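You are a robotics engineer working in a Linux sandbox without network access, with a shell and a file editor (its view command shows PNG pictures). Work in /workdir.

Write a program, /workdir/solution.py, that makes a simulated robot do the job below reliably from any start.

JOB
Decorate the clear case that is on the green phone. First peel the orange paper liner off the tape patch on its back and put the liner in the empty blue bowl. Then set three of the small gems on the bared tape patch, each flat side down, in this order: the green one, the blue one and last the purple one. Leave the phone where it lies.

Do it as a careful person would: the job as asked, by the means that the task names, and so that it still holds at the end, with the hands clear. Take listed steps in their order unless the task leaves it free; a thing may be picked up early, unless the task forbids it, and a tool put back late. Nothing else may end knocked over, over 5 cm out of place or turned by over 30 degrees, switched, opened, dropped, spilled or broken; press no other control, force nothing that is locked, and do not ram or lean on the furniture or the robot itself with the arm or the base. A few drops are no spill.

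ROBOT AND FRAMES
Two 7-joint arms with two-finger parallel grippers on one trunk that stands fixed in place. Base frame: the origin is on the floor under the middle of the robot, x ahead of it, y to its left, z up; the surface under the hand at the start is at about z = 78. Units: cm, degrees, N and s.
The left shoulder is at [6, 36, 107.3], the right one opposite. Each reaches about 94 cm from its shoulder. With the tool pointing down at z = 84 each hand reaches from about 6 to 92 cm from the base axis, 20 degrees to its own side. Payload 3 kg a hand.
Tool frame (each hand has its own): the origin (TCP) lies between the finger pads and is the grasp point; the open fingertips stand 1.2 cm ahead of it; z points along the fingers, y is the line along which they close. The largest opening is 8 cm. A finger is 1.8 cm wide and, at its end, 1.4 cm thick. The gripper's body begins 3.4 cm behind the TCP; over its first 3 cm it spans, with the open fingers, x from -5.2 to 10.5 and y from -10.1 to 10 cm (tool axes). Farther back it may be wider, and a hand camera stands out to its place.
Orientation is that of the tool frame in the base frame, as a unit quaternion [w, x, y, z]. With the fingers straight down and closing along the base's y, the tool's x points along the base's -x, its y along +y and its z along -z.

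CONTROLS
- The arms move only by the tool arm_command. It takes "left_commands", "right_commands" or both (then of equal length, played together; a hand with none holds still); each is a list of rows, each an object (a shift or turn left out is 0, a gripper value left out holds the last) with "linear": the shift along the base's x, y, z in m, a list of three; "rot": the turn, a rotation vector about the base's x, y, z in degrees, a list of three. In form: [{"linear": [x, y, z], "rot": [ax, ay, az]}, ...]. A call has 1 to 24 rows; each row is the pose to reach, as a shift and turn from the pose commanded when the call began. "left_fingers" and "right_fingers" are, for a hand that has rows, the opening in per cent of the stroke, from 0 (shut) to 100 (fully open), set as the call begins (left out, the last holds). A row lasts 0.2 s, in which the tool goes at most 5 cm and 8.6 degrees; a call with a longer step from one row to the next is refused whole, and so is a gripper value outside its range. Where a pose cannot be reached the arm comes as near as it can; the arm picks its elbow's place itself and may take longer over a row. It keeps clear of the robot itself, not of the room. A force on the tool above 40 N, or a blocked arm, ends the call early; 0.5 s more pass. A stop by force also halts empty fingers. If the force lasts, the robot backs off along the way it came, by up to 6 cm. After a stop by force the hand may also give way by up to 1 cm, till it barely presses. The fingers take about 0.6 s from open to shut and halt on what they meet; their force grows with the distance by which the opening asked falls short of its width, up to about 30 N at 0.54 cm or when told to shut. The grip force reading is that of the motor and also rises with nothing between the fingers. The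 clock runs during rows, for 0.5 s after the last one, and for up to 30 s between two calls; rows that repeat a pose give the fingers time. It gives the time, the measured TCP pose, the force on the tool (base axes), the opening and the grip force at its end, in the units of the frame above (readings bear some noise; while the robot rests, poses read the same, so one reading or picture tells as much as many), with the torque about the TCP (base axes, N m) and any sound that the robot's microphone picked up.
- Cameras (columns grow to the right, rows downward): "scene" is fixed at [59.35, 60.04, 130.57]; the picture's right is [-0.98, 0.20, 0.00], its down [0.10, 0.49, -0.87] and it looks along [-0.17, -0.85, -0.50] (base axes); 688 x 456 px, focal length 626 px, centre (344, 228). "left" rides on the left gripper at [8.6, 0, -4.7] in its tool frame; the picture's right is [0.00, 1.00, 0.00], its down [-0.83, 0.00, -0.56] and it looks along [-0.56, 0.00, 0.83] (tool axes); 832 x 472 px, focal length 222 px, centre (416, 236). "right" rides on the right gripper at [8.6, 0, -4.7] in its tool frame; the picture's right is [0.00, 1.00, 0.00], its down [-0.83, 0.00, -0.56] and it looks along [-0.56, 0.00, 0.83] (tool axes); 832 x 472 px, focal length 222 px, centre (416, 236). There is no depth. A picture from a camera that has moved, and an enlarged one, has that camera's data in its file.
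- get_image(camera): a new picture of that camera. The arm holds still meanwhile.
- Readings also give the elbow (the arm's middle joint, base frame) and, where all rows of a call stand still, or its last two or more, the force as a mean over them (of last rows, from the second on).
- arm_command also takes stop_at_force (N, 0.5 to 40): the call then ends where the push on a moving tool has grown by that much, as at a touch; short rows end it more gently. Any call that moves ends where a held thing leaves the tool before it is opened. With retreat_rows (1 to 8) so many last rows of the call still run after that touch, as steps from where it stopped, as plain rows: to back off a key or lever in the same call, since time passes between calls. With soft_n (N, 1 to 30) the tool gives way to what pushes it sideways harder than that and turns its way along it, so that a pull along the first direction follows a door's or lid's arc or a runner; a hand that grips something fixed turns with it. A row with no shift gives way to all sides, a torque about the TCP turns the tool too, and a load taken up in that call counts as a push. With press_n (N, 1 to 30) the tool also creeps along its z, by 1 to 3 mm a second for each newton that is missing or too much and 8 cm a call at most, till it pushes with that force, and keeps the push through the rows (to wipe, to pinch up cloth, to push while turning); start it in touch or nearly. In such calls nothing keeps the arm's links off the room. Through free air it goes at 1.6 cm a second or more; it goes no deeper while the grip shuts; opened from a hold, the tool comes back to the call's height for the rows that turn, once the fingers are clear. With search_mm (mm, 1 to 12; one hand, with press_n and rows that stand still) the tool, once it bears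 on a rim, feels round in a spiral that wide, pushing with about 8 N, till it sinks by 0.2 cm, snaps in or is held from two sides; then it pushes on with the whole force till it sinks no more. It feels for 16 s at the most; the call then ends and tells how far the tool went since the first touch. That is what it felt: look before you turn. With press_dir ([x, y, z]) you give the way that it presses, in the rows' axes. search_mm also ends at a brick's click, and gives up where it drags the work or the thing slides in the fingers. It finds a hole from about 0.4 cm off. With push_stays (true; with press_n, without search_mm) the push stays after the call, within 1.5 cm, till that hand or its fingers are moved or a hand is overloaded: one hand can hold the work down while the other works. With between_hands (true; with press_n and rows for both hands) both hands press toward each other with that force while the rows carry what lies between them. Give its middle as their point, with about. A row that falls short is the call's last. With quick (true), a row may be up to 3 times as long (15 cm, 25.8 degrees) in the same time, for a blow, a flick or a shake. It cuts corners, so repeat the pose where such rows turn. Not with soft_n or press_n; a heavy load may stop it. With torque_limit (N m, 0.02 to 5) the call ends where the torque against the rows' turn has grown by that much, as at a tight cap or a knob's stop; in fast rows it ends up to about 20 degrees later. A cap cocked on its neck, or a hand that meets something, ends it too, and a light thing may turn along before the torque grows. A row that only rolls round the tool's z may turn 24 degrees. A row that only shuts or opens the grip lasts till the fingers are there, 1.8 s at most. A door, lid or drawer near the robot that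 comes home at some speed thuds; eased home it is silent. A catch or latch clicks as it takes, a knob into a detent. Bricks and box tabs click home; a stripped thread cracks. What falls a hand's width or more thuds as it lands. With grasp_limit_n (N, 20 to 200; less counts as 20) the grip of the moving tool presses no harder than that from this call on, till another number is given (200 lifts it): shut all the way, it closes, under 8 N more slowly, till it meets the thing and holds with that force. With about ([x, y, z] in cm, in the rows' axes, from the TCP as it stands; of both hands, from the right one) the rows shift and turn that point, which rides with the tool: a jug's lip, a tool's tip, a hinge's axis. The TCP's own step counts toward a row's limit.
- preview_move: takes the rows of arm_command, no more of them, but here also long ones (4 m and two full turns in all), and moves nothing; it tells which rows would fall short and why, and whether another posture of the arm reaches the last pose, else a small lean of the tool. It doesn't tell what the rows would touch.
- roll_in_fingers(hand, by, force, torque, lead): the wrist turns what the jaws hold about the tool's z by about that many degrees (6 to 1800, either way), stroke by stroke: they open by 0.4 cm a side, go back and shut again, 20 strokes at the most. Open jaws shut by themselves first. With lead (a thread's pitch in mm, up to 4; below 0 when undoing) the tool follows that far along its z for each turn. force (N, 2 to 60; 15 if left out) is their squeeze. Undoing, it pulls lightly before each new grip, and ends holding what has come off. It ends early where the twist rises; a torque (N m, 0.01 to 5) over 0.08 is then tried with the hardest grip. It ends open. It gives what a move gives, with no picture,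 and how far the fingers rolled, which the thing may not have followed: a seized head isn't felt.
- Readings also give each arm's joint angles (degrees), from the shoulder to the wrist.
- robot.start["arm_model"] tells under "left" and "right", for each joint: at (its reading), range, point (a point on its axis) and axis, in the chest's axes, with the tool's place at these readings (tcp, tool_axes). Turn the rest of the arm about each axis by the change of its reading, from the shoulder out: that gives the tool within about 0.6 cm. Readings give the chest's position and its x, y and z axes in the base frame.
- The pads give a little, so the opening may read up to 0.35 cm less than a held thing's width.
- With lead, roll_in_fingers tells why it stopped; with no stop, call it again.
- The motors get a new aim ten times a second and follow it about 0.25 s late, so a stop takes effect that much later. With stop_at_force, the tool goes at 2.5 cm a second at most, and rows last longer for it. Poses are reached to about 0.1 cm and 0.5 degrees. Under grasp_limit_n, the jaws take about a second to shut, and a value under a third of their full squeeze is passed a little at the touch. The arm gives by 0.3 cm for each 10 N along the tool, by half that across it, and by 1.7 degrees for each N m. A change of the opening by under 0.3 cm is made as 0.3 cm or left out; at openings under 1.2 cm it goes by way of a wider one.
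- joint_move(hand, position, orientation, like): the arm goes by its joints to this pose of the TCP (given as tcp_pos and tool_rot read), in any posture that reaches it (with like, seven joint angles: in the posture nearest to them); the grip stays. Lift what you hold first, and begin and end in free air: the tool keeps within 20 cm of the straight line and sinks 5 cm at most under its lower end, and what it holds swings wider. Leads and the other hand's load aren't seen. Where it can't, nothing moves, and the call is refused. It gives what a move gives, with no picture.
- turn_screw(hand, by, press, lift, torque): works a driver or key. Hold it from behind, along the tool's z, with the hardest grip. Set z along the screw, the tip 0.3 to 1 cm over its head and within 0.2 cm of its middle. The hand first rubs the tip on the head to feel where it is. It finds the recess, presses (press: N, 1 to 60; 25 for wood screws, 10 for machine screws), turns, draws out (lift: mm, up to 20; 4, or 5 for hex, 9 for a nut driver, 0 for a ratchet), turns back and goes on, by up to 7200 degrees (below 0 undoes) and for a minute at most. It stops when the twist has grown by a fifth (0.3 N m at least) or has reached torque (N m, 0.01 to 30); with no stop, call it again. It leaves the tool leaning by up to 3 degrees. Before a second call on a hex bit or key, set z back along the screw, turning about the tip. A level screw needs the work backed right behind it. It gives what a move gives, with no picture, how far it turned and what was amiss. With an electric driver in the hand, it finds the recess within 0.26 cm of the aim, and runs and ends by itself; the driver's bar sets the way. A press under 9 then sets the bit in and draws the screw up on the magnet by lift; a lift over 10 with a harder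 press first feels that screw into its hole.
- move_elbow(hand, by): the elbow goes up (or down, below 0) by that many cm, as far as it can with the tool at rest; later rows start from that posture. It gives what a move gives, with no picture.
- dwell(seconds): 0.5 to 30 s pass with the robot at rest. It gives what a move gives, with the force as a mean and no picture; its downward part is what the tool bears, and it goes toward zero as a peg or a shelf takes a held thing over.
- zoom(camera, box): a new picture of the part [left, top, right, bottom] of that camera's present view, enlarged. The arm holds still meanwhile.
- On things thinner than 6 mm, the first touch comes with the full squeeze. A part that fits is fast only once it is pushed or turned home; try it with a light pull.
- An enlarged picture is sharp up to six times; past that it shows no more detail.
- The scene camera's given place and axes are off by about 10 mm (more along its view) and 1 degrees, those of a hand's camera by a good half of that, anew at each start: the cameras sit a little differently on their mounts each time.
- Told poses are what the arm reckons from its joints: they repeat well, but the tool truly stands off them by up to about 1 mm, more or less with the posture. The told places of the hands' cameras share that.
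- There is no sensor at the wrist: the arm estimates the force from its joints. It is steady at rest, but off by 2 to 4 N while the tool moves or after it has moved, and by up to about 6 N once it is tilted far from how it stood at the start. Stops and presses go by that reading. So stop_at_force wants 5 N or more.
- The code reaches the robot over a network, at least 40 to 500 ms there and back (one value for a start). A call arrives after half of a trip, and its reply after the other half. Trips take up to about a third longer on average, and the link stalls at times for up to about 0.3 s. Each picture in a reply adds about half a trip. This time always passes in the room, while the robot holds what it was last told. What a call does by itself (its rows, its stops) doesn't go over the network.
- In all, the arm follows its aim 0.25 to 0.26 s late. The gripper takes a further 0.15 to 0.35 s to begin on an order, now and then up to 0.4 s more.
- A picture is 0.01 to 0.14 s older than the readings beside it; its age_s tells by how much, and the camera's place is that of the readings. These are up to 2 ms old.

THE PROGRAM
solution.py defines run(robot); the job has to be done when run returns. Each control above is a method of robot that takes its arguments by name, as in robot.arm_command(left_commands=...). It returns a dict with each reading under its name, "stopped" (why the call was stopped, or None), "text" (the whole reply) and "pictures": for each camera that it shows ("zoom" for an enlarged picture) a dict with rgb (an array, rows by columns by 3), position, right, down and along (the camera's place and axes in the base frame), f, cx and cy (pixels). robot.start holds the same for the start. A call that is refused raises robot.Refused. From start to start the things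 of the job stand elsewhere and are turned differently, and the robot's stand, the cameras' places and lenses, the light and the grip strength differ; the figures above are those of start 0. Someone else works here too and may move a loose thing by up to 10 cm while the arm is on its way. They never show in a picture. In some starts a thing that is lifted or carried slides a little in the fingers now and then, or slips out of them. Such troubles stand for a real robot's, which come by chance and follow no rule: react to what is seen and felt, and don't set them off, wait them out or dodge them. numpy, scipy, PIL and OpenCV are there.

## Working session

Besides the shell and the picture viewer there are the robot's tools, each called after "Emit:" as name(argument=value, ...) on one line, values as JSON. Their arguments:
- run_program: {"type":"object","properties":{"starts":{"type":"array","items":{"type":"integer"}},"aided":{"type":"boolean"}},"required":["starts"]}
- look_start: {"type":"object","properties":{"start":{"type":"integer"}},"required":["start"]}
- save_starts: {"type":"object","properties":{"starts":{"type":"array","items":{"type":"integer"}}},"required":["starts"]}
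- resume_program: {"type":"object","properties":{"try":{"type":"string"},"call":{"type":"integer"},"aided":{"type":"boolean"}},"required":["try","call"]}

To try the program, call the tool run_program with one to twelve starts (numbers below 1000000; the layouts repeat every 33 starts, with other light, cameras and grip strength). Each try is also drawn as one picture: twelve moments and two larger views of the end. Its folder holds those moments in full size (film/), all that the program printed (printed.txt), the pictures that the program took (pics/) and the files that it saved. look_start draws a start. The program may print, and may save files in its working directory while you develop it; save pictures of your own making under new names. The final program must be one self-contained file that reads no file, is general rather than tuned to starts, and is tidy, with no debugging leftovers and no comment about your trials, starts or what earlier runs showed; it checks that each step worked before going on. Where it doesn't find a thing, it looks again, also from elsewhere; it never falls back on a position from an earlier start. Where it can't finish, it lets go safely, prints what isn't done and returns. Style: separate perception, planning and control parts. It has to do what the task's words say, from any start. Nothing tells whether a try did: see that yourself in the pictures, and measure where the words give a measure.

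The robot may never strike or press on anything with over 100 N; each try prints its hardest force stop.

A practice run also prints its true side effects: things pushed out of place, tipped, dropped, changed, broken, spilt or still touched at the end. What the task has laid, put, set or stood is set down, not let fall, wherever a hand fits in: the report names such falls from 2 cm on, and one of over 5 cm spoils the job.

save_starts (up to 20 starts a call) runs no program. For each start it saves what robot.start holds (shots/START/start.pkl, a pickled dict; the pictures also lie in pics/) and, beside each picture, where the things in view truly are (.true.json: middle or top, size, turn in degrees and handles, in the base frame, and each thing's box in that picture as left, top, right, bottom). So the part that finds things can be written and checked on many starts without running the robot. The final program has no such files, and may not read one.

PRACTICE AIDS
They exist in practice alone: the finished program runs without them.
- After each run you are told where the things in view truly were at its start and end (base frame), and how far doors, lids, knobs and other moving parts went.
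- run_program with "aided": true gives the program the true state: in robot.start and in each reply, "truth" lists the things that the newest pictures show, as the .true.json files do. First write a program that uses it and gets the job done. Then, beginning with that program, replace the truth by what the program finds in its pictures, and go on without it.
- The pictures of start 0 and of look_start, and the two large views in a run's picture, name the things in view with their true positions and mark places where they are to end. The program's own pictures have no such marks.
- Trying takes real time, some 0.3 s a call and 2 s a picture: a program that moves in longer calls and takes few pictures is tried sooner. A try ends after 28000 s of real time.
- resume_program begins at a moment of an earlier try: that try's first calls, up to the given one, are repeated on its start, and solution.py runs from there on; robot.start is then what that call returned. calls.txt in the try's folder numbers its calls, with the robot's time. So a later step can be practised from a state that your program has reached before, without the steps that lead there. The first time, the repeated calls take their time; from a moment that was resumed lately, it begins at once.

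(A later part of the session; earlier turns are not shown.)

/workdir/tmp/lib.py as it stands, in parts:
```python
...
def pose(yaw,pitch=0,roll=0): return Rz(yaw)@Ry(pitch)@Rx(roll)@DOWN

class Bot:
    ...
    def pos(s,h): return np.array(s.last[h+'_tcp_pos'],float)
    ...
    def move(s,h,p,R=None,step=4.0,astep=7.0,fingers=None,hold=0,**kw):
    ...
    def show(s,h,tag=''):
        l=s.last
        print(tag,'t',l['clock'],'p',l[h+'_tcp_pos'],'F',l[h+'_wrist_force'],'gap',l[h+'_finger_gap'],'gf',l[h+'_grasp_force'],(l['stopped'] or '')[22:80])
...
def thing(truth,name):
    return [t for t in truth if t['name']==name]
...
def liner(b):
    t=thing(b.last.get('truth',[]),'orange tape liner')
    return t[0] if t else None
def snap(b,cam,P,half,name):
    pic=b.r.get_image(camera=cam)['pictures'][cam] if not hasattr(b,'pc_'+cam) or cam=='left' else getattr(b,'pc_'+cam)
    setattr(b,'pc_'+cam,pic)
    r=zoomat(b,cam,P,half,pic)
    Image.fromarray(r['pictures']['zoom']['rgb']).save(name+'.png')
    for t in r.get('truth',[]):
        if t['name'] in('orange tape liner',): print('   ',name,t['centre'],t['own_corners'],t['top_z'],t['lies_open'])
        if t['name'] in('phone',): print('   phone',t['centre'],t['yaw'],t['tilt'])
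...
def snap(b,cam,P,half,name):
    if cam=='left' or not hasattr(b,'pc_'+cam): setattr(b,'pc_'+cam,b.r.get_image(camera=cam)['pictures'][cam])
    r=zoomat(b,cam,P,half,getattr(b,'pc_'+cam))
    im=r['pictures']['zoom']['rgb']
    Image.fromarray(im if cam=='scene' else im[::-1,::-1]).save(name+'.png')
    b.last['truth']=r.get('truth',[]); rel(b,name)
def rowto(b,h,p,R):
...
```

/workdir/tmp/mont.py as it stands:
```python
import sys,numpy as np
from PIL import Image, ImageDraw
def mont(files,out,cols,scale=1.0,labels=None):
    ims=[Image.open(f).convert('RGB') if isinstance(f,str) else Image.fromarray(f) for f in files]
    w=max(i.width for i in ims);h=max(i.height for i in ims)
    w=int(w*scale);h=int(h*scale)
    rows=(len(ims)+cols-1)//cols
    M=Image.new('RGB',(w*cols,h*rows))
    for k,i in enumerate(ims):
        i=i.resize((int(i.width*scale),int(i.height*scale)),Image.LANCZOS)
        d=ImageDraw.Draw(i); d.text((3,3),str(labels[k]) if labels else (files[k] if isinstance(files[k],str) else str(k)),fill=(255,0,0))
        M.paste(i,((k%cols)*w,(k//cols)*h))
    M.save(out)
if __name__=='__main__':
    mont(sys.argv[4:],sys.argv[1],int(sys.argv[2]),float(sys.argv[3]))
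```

View /workdir/tmp/m1.png

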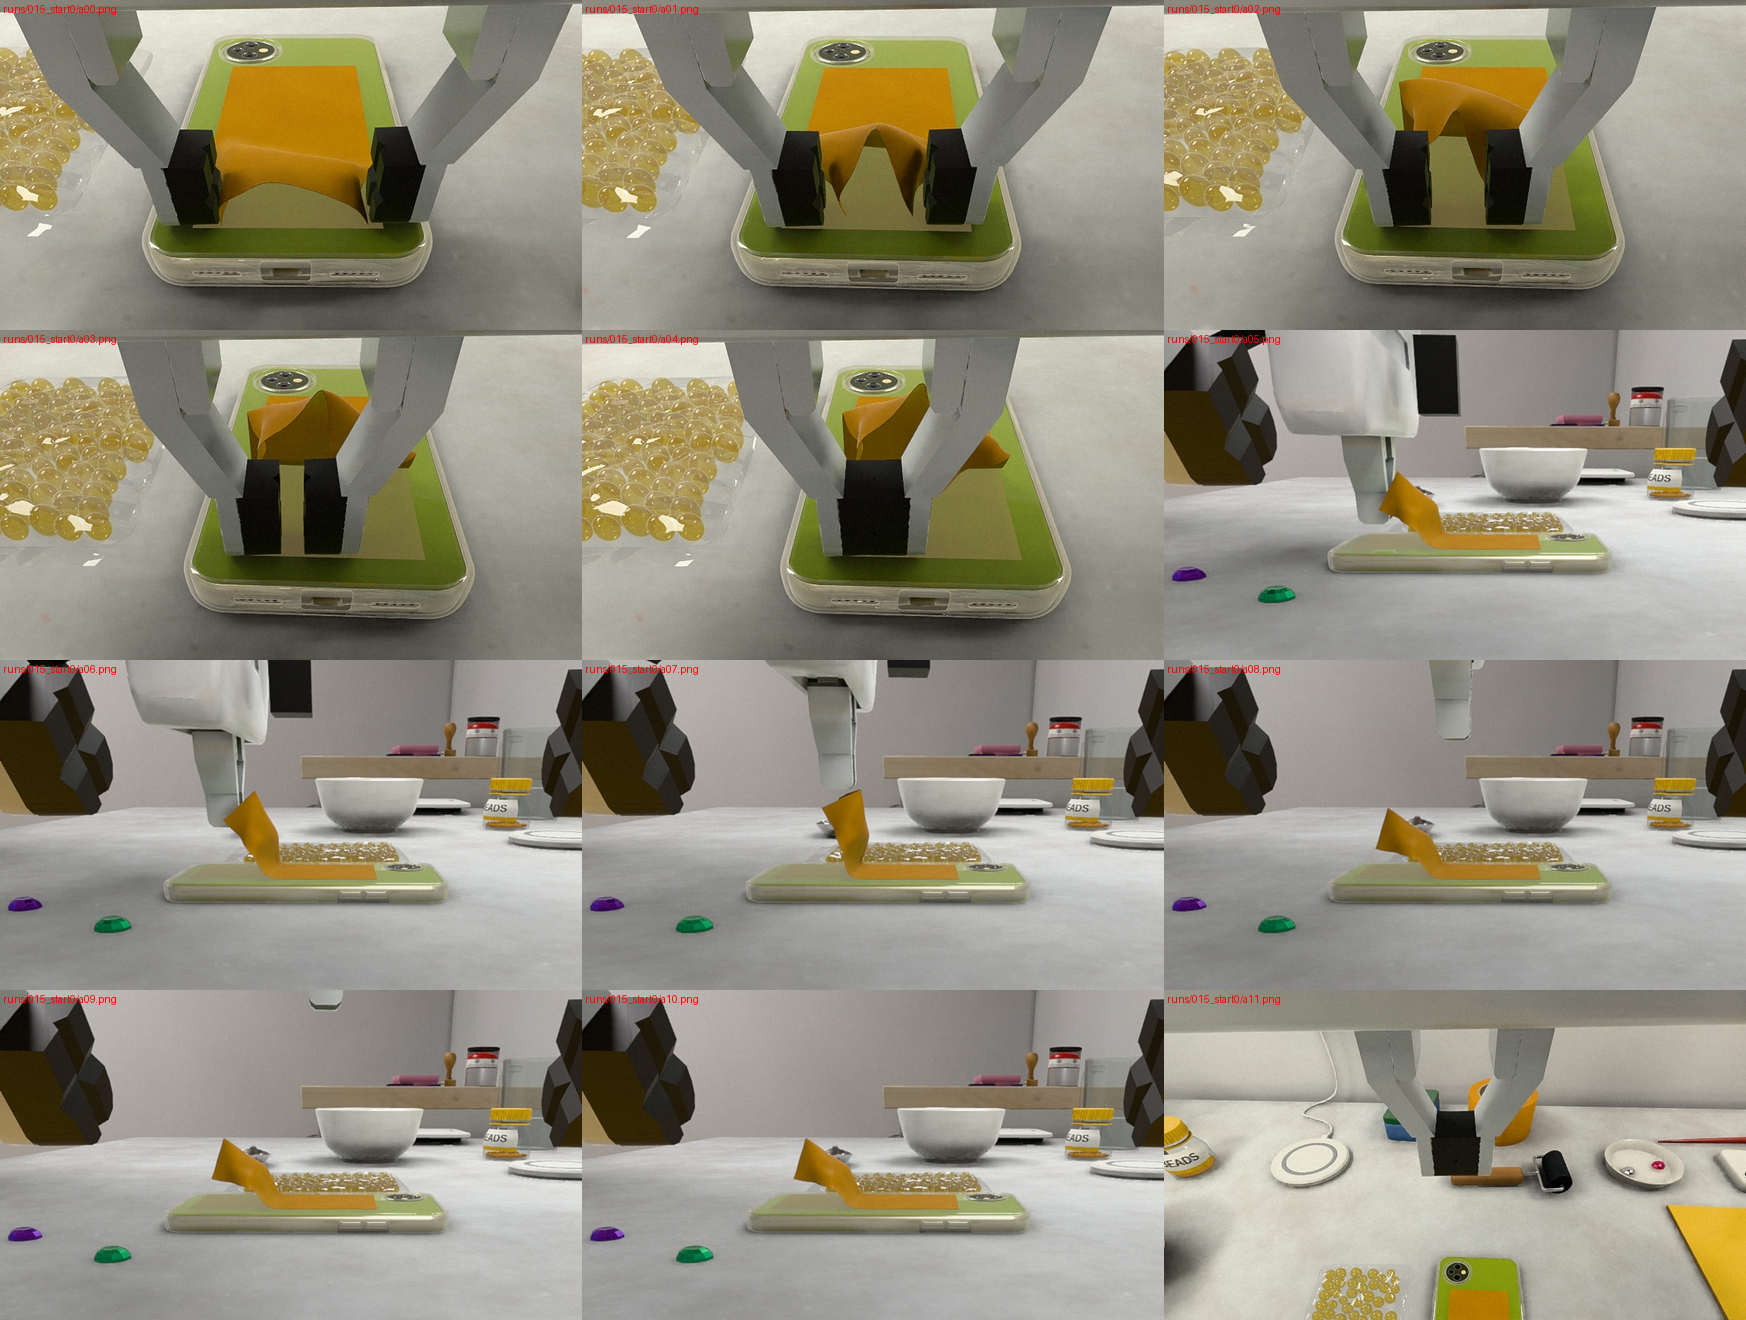

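```bash
cd /workdir && cat > tmp/e1.py <<'E'
def run(robot):
    b=Bot(robot)
    L=thing(robot.start['truth'],'orange tape liner')[0]
    C=np.array(L['own_corners']); c=C.mean(0)
    u=np.array([np.cos(np.radians(4.3)),np.sin(np.radians(4.3)),0]); v=np.array([-u[1],u[0],0])
    key=round(robot.start['left_tcp_pos'][0])
    du,liftat,fwd={60:(1.5,None,0),64:(2.4,None,0),52:(0.65,44,1.5),61:(1.5,44,0.8)}[key]
    k=0; H='right'
    g=c+(du-5.25)*u
    b.move('left',[70,32,97],pose(-90,-30))
    b.move('left',c+[4,23,9],pose(-90,-30))
    b.move(H,g+[0,0,8],pose(4),fingers=76)
    b.move(H,g+[0,0,1.7])
    b.move(H,g+[0,0,0.5],step=0.05,stop_at_force=5); b.show(H,'touch')
    b.move(H,b.cmd[H][0],hold=4,press_n=4)
    for op in range(72,-1,-4):
        b.move(H,b.cmd[H][0],hold=3,press_n=4,fingers=op)
        if op>=48: b.show(H,f'op{op}')
        if op in (56,44,20,0): snap(b,H,b.pos(H),170,f'a{k:02d}');k+=1
        if op==liftat:
            b.move(H,b.cmd[H][0]+[0,0,0.3],step=0.1)
            b.move(H,b.cmd[H][0]+fwd*u,step=0.3)
            snap(b,H,b.pos(H),170,f'a{k:02d}');k+=1
            b.move(H,b.cmd[H][0],hold=4,fingers=0); b.show(H,'shut')
            snap(b,H,b.pos(H),170,f'a{k:02d}');k+=1
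            break
    p=b.cmd[H][0]
    for j,(du,dz) in enumerate(((0,1),(1,2.5),(3,4.5),(5,7),(7,10),(8,14))):
        b.move(H,p+du*u+[0,0,dz],step=0.4); b.show(H,'peel')
        if j in (2,5): snap(b,'left',c+[0,0,5],160,f'a{k:02d}');k+=1
E
cat tmp/lib.py tmp/e1.py > solution.py
```

```text
(no output)
```

Emit:
run_program(starts=[0,2,4,5], aided=true)

```text
start 0: the program ran to its end; ended at 65 s after 40 calls; force stops 0; side effects: case/foil is still touched; picture: runs/016_start0/film.png
truly, at the start (base frame, cm): orange tape liner middle [68.6, -0.1, 79.0], its own corners [[63.1, 2.1, 79.0], [63.5, -3.0, 79.0], [74.0, -2.2, 79.0], [73.6, 2.9, 79.0]], 100% lying open; soaking bowl middle [41.3, -10.8, 81.0], turned 66.0 degrees; flat-back gem middle [61.7, -8.4, 78.2], turned 21.0 degrees; taped case back top [68.7, 0.0, 79.0], turned -86.0 degrees; flat-back gem middle [39.6, 1.8, 78.2], turned 6.0 degrees; flat-back gem middle [55.6, -4.5, 78.2], turned -76.0 degrees; water bead pouch middle [69.7, 11.4, 78.6]; clear phone case middle [69.9, 0.1, 78.5], turned -86.0 degrees; phone middle [69.9, 0.1, 78.5], turned -86.0 degrees; denim phone case middle [72.0, -33.5, 78.9], turned -89.0 degrees; spoon middle [60.5, 36.0, 78.9], turned -82.0 degrees; yellow backdrop board middle [71.5, -38.5, 78.2], turned -91.0 degrees; denim pocket middle [67.2, -46.1, 78.6], its own corners [[63.0, -42.6, 78.5], [62.3, -48.6, 78.5], [67.2, -49.8, 78.8], [68.1, -42.6, 78.7]], 77% lying open; bead bowl middle [74.0, 36.0, 80.8], turned -90.0 degrees; brass jeans button middle [77.0, -46.5, 78.6], turned -90.0 degrees; rubber hand roller middle [90.1, -2.1, 78.8], turned -86.0 degrees
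truly, at the end (base frame, cm): orange tape liner middle [76.9, 0.9, 93.0], its own corners [[72.5, 0.2, 93.0], [73.0, -1.1, 96.0], [81.7, -0.8, 92.2], [80.9, 4.2, 91.8]], 70% lying open; soaking bowl middle [41.3, -10.8, 81.0], turned 66.0 degrees; flat-back gem middle [61.7, -8.4, 78.2], turned 21.0 degrees; taped case back top [68.7, 0.4, 79.0], turned -87.0 degrees; flat-back gem middle [39.6, 1.8, 78.2], turned 6.0 degrees; flat-back gem middle [55.6, -4.5, 78.2], turned -76.0 degrees; water bead pouch middle [69.7, 11.4, 78.6]; bead bowl middle [74.0, 36.0, 80.8], turned -90.0 degrees; clear phone case middle [69.9, 0.5, 78.5], turned -87.0 degrees; phone middle [69.9, 0.5, 78.5], turned -87.0 degrees; phone power key middle [73.0, 4.4, 78.5], slid to -0.0 (shut 0.0, open 0.0); power key cover middle [73.0, 4.6, 78.5], slid to -0.0 (shut 0.0, open 0.1); spoon middle [60.5, 36.0, 78.9], turned -82.0 degrees; charging pad middle [93.0, 23.5, 78.4], turned -90.0 degrees; rubber hand roller middle [90.1, -2.1, 78.8], turned -86.0 degrees; rubber roll middle [90.5, -8.5, 79.3], turned to 0.0 degrees (shut 0.0, open 360.0)
truly, parts that move: kitchen scale tare button slides from 0 (shut) to 2 (open) mm: -0 at the start, -0 to -0 on the way, -0 at the end; rubber roll turns from 0 (shut) to 360 (open) degrees: 0 at the start, 0 to 0 on the way, 0 at the end; volume down key cover slides from 0 (shut) to 1 (open) mm: -0 at the start, -0 to -0 on the way, -0 at the end; volume up key cover slides from 0 (shut) to 1 (open) mm: -0 at the start, -0 to -0 on the way, -0 at the end; phone power key slides from 0 (shut) to 0 (open) mm: -0 at the start, -0 to -0 on the way, -0 at the end; power key cover slides from 0 (shut) to 1 (open) mm: -0 at the start, -0 to -0 on the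 way, -0 at the end
touch t 12.8 p [64.84, -0.34, 80.25] F [0.6, -1.6, -0.1] gap 6.12 gf 0.0 ht hand): the force on the tool changed by as much as was 
op72 t 16.0 p [64.85, -0.32, 80.25] F [-0.8, -2.3, 3.4] gap 5.81 gf 0.5 
op68 t 17.6 p [64.87, -0.3, 80.25] F [-0.5, -2.3, 3.2] gap 5.4 gf 0.9 
op64 t 19.0 p [64.85, -0.31, 80.25] F [0.8, -1.6, 0.3] gap 5.02 gf 2.5 t hand): the held thing left the tool; the commanded pose 
op60 t 20.3 p [64.86, -0.31, 80.25] F [0.3, -1.6, -0.4] gap 4.71 gf 3.0 t hand): the held thing left the tool; the commanded pose 
op56 t 21.7 p [64.87, -0.33, 80.25] F [0.0, -2.2, 0.2] gap 4.41 gf 2.2 t hand): the held thing left the tool; the commanded pose 
     a00 phone [69.9, 0.3, 78.5] -87.0 0 liner rel [[-6.7, 1.4, 0.6], [-6.4, -3.0, 0.5], [4.0, -2.4, 0.5], [3.7, 2.8, 0.5]] top 79.7 open 1.0
op52 t 24.4 p [64.89, -0.33, 80.25] F [-1.4, -2.6, 2.8] gap 4.07 gf 2.1 
op48 t 26.1 p [64.88, -0.28, 80.24] F [0.0, -2.5, 4.2] gap 3.8 gf 0.1 
     a01 phone [69.9, 0.6, 78.5] -88.0 0 liner rel [[-6.3, 0.7, 0.5], [-6.0, -2.6, 2.1], [4.0, -2.4, 0.5], [3.8, 2.7, 0.5]] top 80.6 open 0.91
     a02 phone [70.0, 0.6, 78.5] -88.0 0 liner rel [[-5.7, -0.7, 0.5], [-5.2, -2.0, 3.6], [3.9, -2.4, 0.5], [3.7, 2.7, 0.5]] top 82.1 open 0.77
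     a03 phone [69.9, 0.5, 78.5] -87.0 0 liner rel [[-5.4, -0.8, 0.6], [-4.9, -2.0, 3.8], [4.0, -2.4, 0.5], [3.7, 2.7, 0.5]] top 82.3 open 0.73
peel t 51.2 p [64.84, -0.31, 81.1] F [0.0, -1.5, -0.6] gap 0.15 gf 30.4 
peel t 52.9 p [65.89, -0.25, 82.59] F [0.7, -0.9, -0.6] gap 0.15 gf 30.5 
peel t 55.2 p [67.91, -0.09, 84.62] F [-0.9, -0.1, -0.2] gap 0.15 gf 29.9 
     a04 phone [69.9, 0.5, 78.5] -87.0 0 liner rel [[-2.3, -0.6, 4.9], [-1.8, -2.1, 7.8], [4.0, -2.4, 0.5], [3.7, 2.7, 0.5]] top 86.3 open 0.46
peel t 58.5 p [69.81, 0.0, 87.11] F [-2.1, -2.4, 1.1] gap 0.15 gf 30.1 
peel t 61.3 p [71.82, 0.24, 90.14] F [-0.8, -1.9, -0.4] gap 0.15 gf 29.8 
peel t 64.2 p [72.87, 0.28, 94.15] F [0.8, -1.4, -0.8] gap 0.15 gf 29.9 
     a05 phone [69.9, 0.5, 78.5] -87.0 0 liner rel [[2.6, -0.3, 14.5], [3.1, -1.6, 17.5], [11.8, -1.3, 13.7], [11.0, 3.7, 13.3]] top 96.0 open 0.7

start 2: the program ran to its end; ended at 69 s after 40 calls; force stops 0; side effects: case/foil is still touched; picture: runs/016_start2/film.png
truly, at the start (base frame, cm): orange tape liner middle [63.6, -0.1, 79.0], its own corners [[58.1, 2.1, 79.0], [58.5, -3.0, 79.0], [69.0, -2.2, 79.0], [68.6, 2.9, 79.0]], 100% lying open; soaking bowl middle [36.2, -4.7, 81.0], turned 3.0 degrees; flat-back gem middle [65.1, -13.8, 78.2], turned 76.0 degrees; taped case back top [63.7, 0.0, 79.0], turned -86.0 degrees; flat-back gem middle [50.4, 15.4, 78.2], turned -138.0 degrees; flat-back gem middle [34.4, 6.6, 78.2], turned 9.0 degrees; bead bowl middle [69.0, 36.0, 80.8], turned -90.0 degrees; spoon middle [55.5, 36.0, 78.9], turned -82.0 degrees; water bead pouch middle [64.7, 11.4, 78.6]; dry beads jar lid middle [86.0, 39.0, 83.0], turned -90.0 degrees; denim phone case middle [67.0, -33.5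, 78.9], turned -89.0 degrees; charging pad middle [88.0, 23.5, 78.4], turned -90.0 degrees; dry beads jar middle [86.0, 39.0, 80.6], turned -90.0 degrees; clear phone case middle [64.9, 0.1, 78.5], turned -86.0 degrees; phone middle [64.9, 0.1, 78.5], turned -86.0 degrees; yellow backdrop board middle [66.5, -38.5, 78.2], turned -91.0 degrees
truly, at the end (base frame, cm): orange tape liner middle [72.1, 0.2, 92.9], its own corners [[66.9, 0.3, 94.5], [69.1, 0.4, 93.2], [77.1, -1.3, 90.9], [74.7, 3.1, 90.1]], 45% lying open; soaking bowl middle [36.2, -4.7, 81.0], turned 3.0 degrees; flat-back gem middle [65.1, -13.8, 78.2], turned 76.0 degrees; taped case back top [63.9, -1.7, 79.0], turned -78.0 degrees; flat-back gem middle [50.4, 15.4, 78.2], turned -138.0 degrees; flat-back gem middle [34.4, 6.6, 78.2], turned 9.0 degrees; water bead pouch middle [64.7, 11.4, 78.6]; bead bowl middle [69.0, 36.0, 80.8], turned -90.0 degrees; phone power key middle [67.6, 2.9, 78.5], slid to -0.0 (shut 0.0, open 0.0); power key cover middle [67.5, 3.1, 78.5], slid to -0.0 (shut 0.0, open 0.1); clear phone case middle [65.1, -1.5, 78.5], turned -78.0 degrees; phone middle [65.1, -1.5, 78.5], turned -78.0 degrees; spoon middle [55.5, 36.0, 78.9], turned -82.0 degrees; charging pad middle [88.0, 23.5, 78.4], turned -90.0 degrees; rubber hand roller middle [85.1, -2.1, 78.8], turned -86.0 degrees; rubber roll middle [85.5, -8.5, 79.3], turned to 0.0 degrees (shut 0.0, open 360.0)
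truly, parts that move: rubber roll turns from 0 (shut) to 360 (open) degrees: 0 at the start, 0 to 0 on the way, 0 at the end; volume down key cover slides from 0 (shut) to 1 (open) mm: -0 at the start, -0 to -0 on the way, -0 at the end; power key cover slides from 0 (shut) to 1 (open) mm: -0 at the start, -0 to -0 on the way, -0 at the end; volume up key cover slides from 0 (shut) to 1 (open) mm: -0 at the start, -0 to -0 on the way, -0 at the end; phone power key slides from 0 (shut) to 0 (open) mm: -0 at the start, -0 to -0 on the way, -0 at the end
touch t 12.1 p [60.69, -0.26, 80.14] F [0.3, -1.3, 2.2] gap 6.1 gf 0.2 ht hand): the force on the tool changed by as much as was 
op72 t 15.4 p [60.69, -0.26, 80.14] F [0.2, -1.2, 4.3] gap 5.8 gf 0.1 
op68 t 16.9 p [60.7, -0.27, 80.14] F [0.0, -1.2, 4.4] gap 5.4 gf 0.1 
op64 t 18.4 p [60.69, -0.27, 80.14] F [-0.1, -1.3, 3.4] gap 5.17 gf 3.1 
op60 t 20.1 p [60.69, -0.28, 80.14] F [-0.7, -1.5, 3.6] gap 4.9 gf 4.5 
op56 t 21.5 p [60.69, -0.27, 80.14] F [-0.2, -0.8, 1.8] gap 4.46 gf 3.2 t hand): the held thing left the tool; the commanded pose 
     a00 phone [64.9, -0.1, 78.5] -85.0 0 liner rel [[-6.7, 2.0, 0.5], [-6.2, -2.7, 0.7], [4.1, -2.2, 0.5], [3.7, 2.9, 0.5]] top 79.9 open 1.0
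op52 t 24.4 p [60.7, -0.25, 80.14] F [-0.7, -1.4, 3.8] gap 4.22 gf 2.2 
op48 t 25.7 p [60.7, -0.23, 80.14] F [0.7, -0.9, 1.2] gap 3.84 gf 1.0 t hand): the held thing left the tool; the commanded pose 
     a01 phone [65.0, -0.5, 78.5] -84.0 0 liner rel [[-6.7, 2.0, 1.1], [-5.9, -1.8, 0.5], [4.1, -2.1, 0.5], [3.6, 3.0, 0.5]] top 80.7 open 0.9
     a02 phone [65.2, -1.1, 78.5] -80.0 0 liner rel [[-6.5, 1.5, 1.7], [-4.8, 0.5, 0.7], [4.2, -1.9, 0.5], [3.3, 3.1, 0.5]] top 81.6 open 0.67
     a03 phone [65.2, -1.4, 78.5] -78.0 0 liner rel [[-6.2, 1.1, 2.2], [-4.1, 1.3, 0.9], [4.3, -1.8, 0.7], [3.2, 3.3, 0.5]] top 82.0 open 0.55
peel t 55.5 p [60.69, -0.21, 80.92] F [-0.8, -0.8, -2.0] gap 0.16 gf 39.3 
peel t 57.2 p [61.69, -0.18, 82.47] F [1.8, 0.4, -1.0] gap 0.16 gf 39.8 
peel t 59.5 p [63.71, -0.05, 84.51] F [-0.4, -0.2, -1.5] gap 0.16 gf 40.0 
     a04 phone [65.1, -1.5, 78.5] -78.0 0 liner rel [[-3.1, 1.4, 6.5], [-1.0, 1.6, 5.3], [7.1, -0.2, 2.9], [4.6, 4.2, 2.2]] top 86.4 open 0.45
peel t 63.0 p [65.73, 0.09, 87.03] F [-0.5, 0.6, -1.5] gap 0.16 gf 40.3 
peel t 65.7 p [67.67, 0.3, 89.97] F [0.5, 1.4, -1.2] gap 0.16 gf 39.9 
peel t 68.6 p [68.66, 0.31, 93.98] F [-0.4, 0.0, -1.8] gap 0.16 gf 39.9 
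     a05 phone [65.1, -1.5, 78.5] -78.0 0 liner rel [[1.8, 1.8, 16.0], [4.0, 1.9, 14.7], [12.0, 0.2, 12.4], [9.6, 4.6, 11.7]] top 95.9 open 0.45

start 4: the program ran to its end; ended at 46 s after 32 calls; force stops 0; side effects: case/foil is still touched; picture: runs/016_start4/film.png
truly, at the start (base frame, cm): orange tape liner middle [63.6, -0.1, 79.0], its own corners [[58.1, 2.1, 79.0], [58.5, -3.0, 79.0], [69.0, -2.2, 79.0], [68.6, 2.9, 79.0]], 100% lying open; soaking bowl middle [32.6, -28.6, 81.0], turned 129.0 degrees; flat-back gem middle [69.8, -16.1, 78.2], turned -142.0 degrees; taped case back top [63.7, 0.0, 79.0], turned -86.0 degrees; flat-back gem middle [51.7, 18.1, 78.2], turned -60.0 degrees; flat-back gem middle [51.1, 1.6, 78.2], turned 74.0 degrees; water bead pouch middle [64.7, 11.4, 78.6]; denim phone case middle [67.0, -33.5, 78.9], turned -89.0 degrees; clear phone case middle [64.9, 0.1, 78.5], turned -86.0 degrees; phone middle [64.9, 0.1, 78.5], turned -86.0 degrees; spoon middle [55.5, 36.0, 78.9], turned -82.0 degrees; yellow backdrop board middle [66.5, -38.5, 78.2], turned -91.0 degrees; denim pocket middle [62.2, -46.1, 78.6], its own corners [[58.0, -42.6, 78.5], [57.3, -48.6, 78.5], [62.2, -49.8, 78.8], [63.1, -42.6, 78.7]], 77% lying open; bead bowl middle [69.0, 36.0, 80.8], turned -90.0 degrees; brass jeans button middle [72.0, -46.5, 78.6], turned -90.0 degrees; rubber hand roller middle [85.1, -2.1, 78.8], turned -86.0 degrees
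truly, at the end (base frame, cm): orange tape liner middle [70.8, 0.8, 91.3], its own corners [[65.8, 1.7, 92.8], [68.7, 0.4, 93.2], [75.5, -1.1, 89.2], [74.5, 3.2, 88.8]], 59% lying open; soaking bowl middle [32.6, -28.6, 81.0], turned 129.0 degrees; flat-back gem middle [69.8, -16.1, 78.2], turned -142.0 degrees; taped case back top [63.9, -0.1, 79.0], turned -81.0 degrees; flat-back gem middle [51.7, 18.1, 78.2], turned -60.0 degrees; flat-back gem middle [51.1, 1.6, 78.2], turned 74.0 degrees; bead bowl middle [69.0, 36.0, 80.8], turned -90.0 degrees; water bead pouch middle [64.7, 11.4, 78.6]; clear phone case middle [65.1, 0.1, 78.5], turned -81.0 degrees; phone middle [65.1, 0.1, 78.5], turned -81.0 degrees; phone power key middle [67.8, 4.3, 78.5], slid to -0.0 (shut 0.0, open 0.0); power key cover middle [67.8, 4.5, 78.5], slid to -0.0 (shut 0.0, open 0.1); spoon middle [55.5, 36.0, 78.9], turned -82.0 degrees; charging pad middle [88.0, 23.5, 78.4], turned -90.0 degrees; rubber hand roller middle [85.1, -2.1, 78.8], turned -86.0 degrees; rubber roll middle [85.5, -8.5, 79.3], turned to 0.0 degrees (shut 0.0, open 360.0)
truly, parts that move: rubber roll turns from 0 (shut) to 360 (open) degrees: 0 at the start, 0 to 0 on the way, 0 at the end; power key cover slides from 0 (shut) to 1 (open) mm: -0 at the start, -0 to -0 on the way, -0 at the end; phone power key slides from 0 (shut) to 0 (open) mm: -0 at the start, -0 to -0 on the way, -0 at the end
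touch t 11.5 p [58.98, -0.4, 80.29] F [-0.6, 0.6, -0.5] gap 6.11 gf 0.1 ht hand): the force on the tool changed by as much as was 
op72 t 14.5 p [59.0, -0.39, 80.28] F [-3.2, -1.2, 5.6] gap 5.81 gf 0.0 
op68 t 15.9 p [59.01, -0.38, 80.28] F [-2.7, -0.4, 3.5] gap 5.41 gf 0.1 
op64 t 17.3 p [59.01, -0.38, 80.28] F [-2.2, -0.4, 3.2] gap 5.18 gf 3.2 
op60 t 18.6 p [59.0, -0.35, 80.29] F [-0.9, 1.3, -0.8] gap 4.62 gf 0.9 t hand): the held thing left the tool; the commanded pose 
op56 t 20.6 p [59.01, -0.35, 80.28] F [-1.5, 0.0, 3.3] gap 4.52 gf 0.1 
     a00 phone [65.0, -0.2, 78.5] -84.0 0 liner rel [[-6.8, 1.8, 0.5], [-6.2, -2.3, 0.5], [4.1, -2.2, 0.5], [3.6, 2.9, 0.5]] top 80.0 open 1.0
op52 t 22.6 p [59.0, -0.35, 80.28] F [-1.6, -0.4, 3.4] gap 4.12 gf 0.3 
op48 t 24.4 p [58.99, -0.34, 80.28] F [-1.9, 0.1, 3.5] gap 3.73 gf 0.2 
     a01 phone [65.1, -0.4, 78.5] -82.0 0 liner rel [[-6.9, 1.6, 0.5], [-5.5, -1.3, 0.5], [4.1, -2.1, 0.5], [3.5, 3.0, 0.5]] top 80.4 open 0.96
     a02 phone [65.1, -0.4, 78.5] -82.0 0 liner rel [[-6.9, 1.6, 0.5], [-5.0, -1.2, 1.4], [4.2, -2.1, 0.5], [3.5, 3.0, 0.5]] top 80.6 open 0.9
shut t 32.0 p [60.57, -0.27, 80.48] F [0.5, 1.0, 2.2] gap 0.17 gf 33.6 
     a03 phone [65.1, 0.3, 78.5] -83.0 0 liner rel [[-6.9, 1.5, 0.5], [-4.4, -0.6, 0.8], [3.9, -1.5, 2.4], [3.5, 2.9, 0.5]] top 80.9 open 0.78
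peel t 33.6 p [60.56, -0.22, 81.36] F [-1.1, 0.1, -0.7] gap 0.17 gf 34.1 
peel t 35.2 p [61.47, -0.14, 82.9] F [-2.1, 0.5, -2.1] gap 0.17 gf 33.7 
peel t 37.4 p [63.47, -0.05, 84.84] F [-1.4, -0.3, -1.3] gap 0.17 gf 34.4 
     a04 phone [65.1, 0.1, 78.5] -81.0 0 liner rel [[-4.3, 1.2, 5.2], [-1.4, -0.1, 5.2], [4.7, -1.5, 0.5], [3.4, 3.1, 0.5]] top 85.2 open 0.53
peel t 40.4 p [65.54, 0.12, 87.4] F [-1.3, -1.0, -0.8] gap 0.17 gf 34.1 
peel t 43.0 p [67.47, 0.3, 90.37] F [-1.3, 0.8, -2.0] gap 0.17 gf 34.1 
peel t 45.8 p [68.55, 0.37, 94.39] F [-0.4, 0.3, -2.0] gap 0.17 gf 33.8 
     a05 phone [65.1, 0.1, 78.5] -81.0 0 liner rel [[0.7, 1.6, 14.3], [3.6, 0.3, 14.7], [10.4, -1.2, 10.7], [9.4, 3.1, 10.3]] top 94.7 open 0.59

start 5: the program ran to its end; ended at 47 s after 32 calls; force stops 0; side effects: case/foil is still touched; picture: runs/016_start5/film.png
truly, at the start (base frame, cm): orange tape liner middle [63.6, 4.9, 79.0], its own corners [[58.2, 7.1, 79.0], [58.5, 2.0, 79.0], [69.0, 2.8, 79.0], [68.6, 7.9, 79.0]], 100% lying open; soaking bowl middle [37.1, -28.2, 81.0], turned -99.0 degrees; flat-back gem middle [76.3, 3.3, 78.2], turned 5.0 degrees; taped case back top [63.7, 5.0, 79.0], turned -86.0 degrees; flat-back gem middle [48.8, 36.5, 78.2], turned -90.0 degrees; flat-back gem middle [53.6, 5.7, 78.2], turned -51.0 degrees; denim phone case middle [67.0, -28.5, 78.9], turned -89.0 degrees; water bead pouch middle [64.7, 16.4, 78.6]; yellow backdrop board middle [66.5, -33.5, 78.2], turned -91.0 degrees; spoon middle [55.5, 41.0, 78.9], turned -82.0 degrees; bead bowl middle [69.0, 41.0, 80.8], turned -90.0 degrees; denim pocket middle [62.2, -41.2, 78.6], its own corners [[58.0, -37.6, 78.5], [57.3, -43.6, 78.5], [62.2, -44.8, 78.8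], [63.1, -37.6, 78.7]], 77% lying open; clear phone case middle [64.9, 5.1, 78.5], turned -86.0 degrees; phone middle [64.9, 5.1, 78.5], turned -86.0 degrees; brass jeans button middle [72.0, -41.5, 78.6], turned -90.0 degrees; charging pad middle [88.0, 28.5, 78.4], turned -90.0 degrees
truly, at the end (base frame, cm): orange tape liner middle [71.7, 5.7, 93.3], its own corners [[67.7, 5.2, 93.5], [67.3, 5.2, 93.8], [75.4, 3.7, 90.0], [74.8, 8.8, 90.2]], 50% lying open; soaking bowl middle [37.1, -28.2, 81.0], turned -99.0 degrees; flat-back gem middle [76.3, 3.3, 78.2], turned 5.0 degrees; taped case back top [63.5, 5.0, 79.0], turned -86.0 degrees; flat-back gem middle [48.8, 36.5, 78.2], turned -90.0 degrees; flat-back gem middle [53.6, 5.7, 78.2], turned -51.0 degrees; water bead pouch middle [64.7, 16.4, 78.6]; bead bowl middle [69.0, 41.0, 80.8], turned -90.0 degrees; clear phone case middle [64.7, 5.1, 78.5], turned -86.0 degrees; phone power key middle [67.8, 9.1, 78.5], slid to -0.0 (shut 0.0, open 0.0); phone middle [64.7, 5.1, 78.5], turned -86.0 degrees; power key cover middle [67.7, 9.3, 78.5], slid to -0.0 (shut 0.0, open 0.1); spoon middle [55.5, 41.0, 78.9], turned -82.0 degrees; charging pad middle [88.0, 28.5, 78.4], turned -90.0 degrees; rubber hand roller middle [85.1, 2.9, 78.8], turned -86.0 degrees; rubber roll middle [85.5, -3.5, 79.3], turned to 0.0 degrees (shut 0.0, open 360.0)
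truly, parts that move: rubber roll turns from 0 (shut) to 360 (open) degrees: 0 at the start, 0 to 0 on the way, 0 at the end; power key cover slides from 0 (shut) to 1 (open) mm: -0 at the start, -0 to -0 on the way, -0 at the end; volume down key cover slides from 0 (shut) to 1 (open) mm: -0 at the start, -0 to -0 on the way, -0 at the end; phone power key slides from 0 (shut) to 0 (open) mm: -0 at the start, -0 to -0 on the way, -0 at the end
touch t 11.5 p [59.87, 4.65, 80.3] F [-1.0, -0.3, 0.8] gap 6.1 gf 0.0 ht hand): the force on the tool changed by as much as was 
op72 t 14.6 p [59.89, 4.67, 80.29] F [-2.0, -1.1, 4.7] gap 5.78 gf 0.0 
op68 t 16.0 p [59.82, 4.65, 80.29] F [-1.6, -0.9, 1.9] gap 5.49 gf 0.2 
op64 t 17.5 p [59.82, 4.66, 80.29] F [-3.2, -2.0, 5.3] gap 5.19 gf 3.9 
op60 t 18.8 p [59.83, 4.66, 80.3] F [-1.2, -0.3, -0.4] gap 4.78 gf 3.6 t hand): the held thing left the tool; the commanded pose 
op56 t 20.1 p [59.84, 4.66, 80.3] F [-1.0, -0.6, 0.1] gap 4.44 gf 2.4 t hand): the held thing left the tool; the commanded pose 
     a00 phone [64.9, 5.1, 78.5] -86.0 0 liner rel [[-6.7, 1.6, 0.5], [-6.3, -2.8, 0.6], [4.0, -2.3, 0.5], [3.6, 2.8, 0.5]] top 79.6 open 1.0
op52 t 21.9 p [59.85, 4.66, 80.3] F [-1.4, -0.9, -0.5] gap 4.1 gf 1.9 t hand): the held thing left the tool; the commanded pose 
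op48 t 23.8 p [59.87, 4.67, 80.29] F [-2.8, -1.6, 3.3] gap 3.84 gf 2.4 
     a01 phone [64.8, 5.1, 78.5] -86.0 0 liner rel [[-6.4, 0.6, 0.5], [-6.2, -2.2, 0.5], [4.1, -2.3, 0.5], [3.7, 2.8, 0.5]] top 80.9 open 0.91
     a02 phone [64.8, 5.1, 78.5] -86.0 0 liner rel [[-5.3, -0.2, 0.5], [-5.9, -1.8, 0.9], [4.1, -2.3, 0.5], [3.7, 2.8, 0.5]] top 81.1 open 0.83
shut t 32.0 p [60.66, 4.7, 80.33] F [-1.3, -0.5, -1.1] gap 0.15 gf 37.7 
     a03 phone [64.8, 5.1, 78.5] -86.0 0 liner rel [[-5.0, -0.5, 1.0], [-5.4, -0.5, 1.3], [4.0, -2.3, 0.5], [3.6, 2.8, 0.5]] top 82.1 open 0.65
peel t 33.7 p [60.68, 4.77, 81.4] F [-1.1, -1.3, -2.7] gap 0.15 gf 38.0 
peel t 35.4 p [61.66, 4.81, 82.86] F [-1.2, -0.6, -2.2] gap 0.15 gf 37.9 
peel t 37.6 p [63.63, 4.96, 84.86] F [-2.3, -1.5, -1.8] gap 0.15 gf 38.5 
     a04 phone [64.7, 5.1, 78.5] -86.0 0 liner rel [[-1.9, -0.2, 5.5], [-2.3, -0.3, 5.9], [5.8, -1.8, 2.0], [5.1, 3.3, 2.3]] top 86.6 open 0.5
peel t 40.7 p [65.62, 5.09, 87.38] F [-1.8, -0.1, -1.5] gap 0.15 gf 37.8 
peel t 43.3 p [67.62, 5.27, 90.43] F [-2.4, -0.5, -1.9] gap 0.15 gf 38.4 
peel t 46.2 p [68.61, 5.3, 94.38] F [-2.1, -0.8, -2.5] gap 0.15 gf 37.6 
     a05 phone [64.7, 5.1, 78.5] -86.0 0 liner rel [[3.0, 0.1, 15.0], [2.6, 0.1, 15.3], [10.7, -1.4, 11.5], [10.1, 3.7, 11.7]] top 96.1 open 0.5
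```

```bash
cd /workdir; python3 tmp/mont.py tmp/m1.png 6 0.4 $(for R in $(ls -d runs/* | tail -4); do ls $R/a??.png; done)
```

```text
(no output)
```

View /workdir/tmp/m1.png

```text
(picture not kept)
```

```bash
cd /workdir
cat > tmp/e1.py <<'E'
def run(robot):
    b=Bot(robot)
    G=[np.array(t['centre']) for t in thing(robot.start['truth'],'flat-back gem') if 45<t['centre'][0]<72]
    g=min(G,key=lambda p:p[1]).copy(); g[2]=78
    H='right';k=0
    b.move('left',[55,35,100])
    b.move(H,g+[0,0,8],pose(0),fingers=36)
    b.move(H,g+[0,0,1.7])
    b.move(H,g+[0,0,0.5],step=0.05,stop_at_force=5); b.show(H,'touch')
    b.move(H,b.cmd[H][0],hold=3,press_n=3); b.show(H,'press')
    p0=b.pos(H)
    snap(b,H,b.pos(H),100,f'a{k:02d}');k+=1
    b.move(H,p0+[0,0,1]);
    for cl in (0.06,0.12,0.2,0.3):
        b.move(H,p0+[0,0,cl],step=0.1,hold=2); b.show(H,f'cl{cl}')
        b.move(H,p0+[0,0,cl],hold=5,fingers=0,grasp_limit_n=20); b.show(H,'shut')
        b.move(H,p0+[0,0,2.5],step=0.5); b.show(H,'lift')
        snap(b,H,b.pos(H),100,f'a{k:02d}');k+=1
        print([ (t['centre'],t['tilt']) for t in thing(b.last['truth'],'flat-back gem') if np.linalg.norm(t['centre']-g)<6])
        b.move(H,p0+[0,0,cl+0.3],step=0.5)
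        b.move(H,p0+[0,0,cl-0.3],step=0.05,stop_at_force=5); b.show(H,'set')
        b.move(H,b.cmd[H][0],hold=3,fingers=36); b.show(H,'open')
        b.move(H,p0+[0,0,1],step=0.5)
    snap(b,H,b.pos(H),100,f'a{k:02d}');k+=1
E
sed -i "s/b.last\['truth'\]=r.get('truth',\[\]); rel(b,name)/b.last['truth']=r.get('truth',[])/" tmp/lib.py
cat tmp/lib.py tmp/e1.py > solution.py
```

```text
(no output)
```

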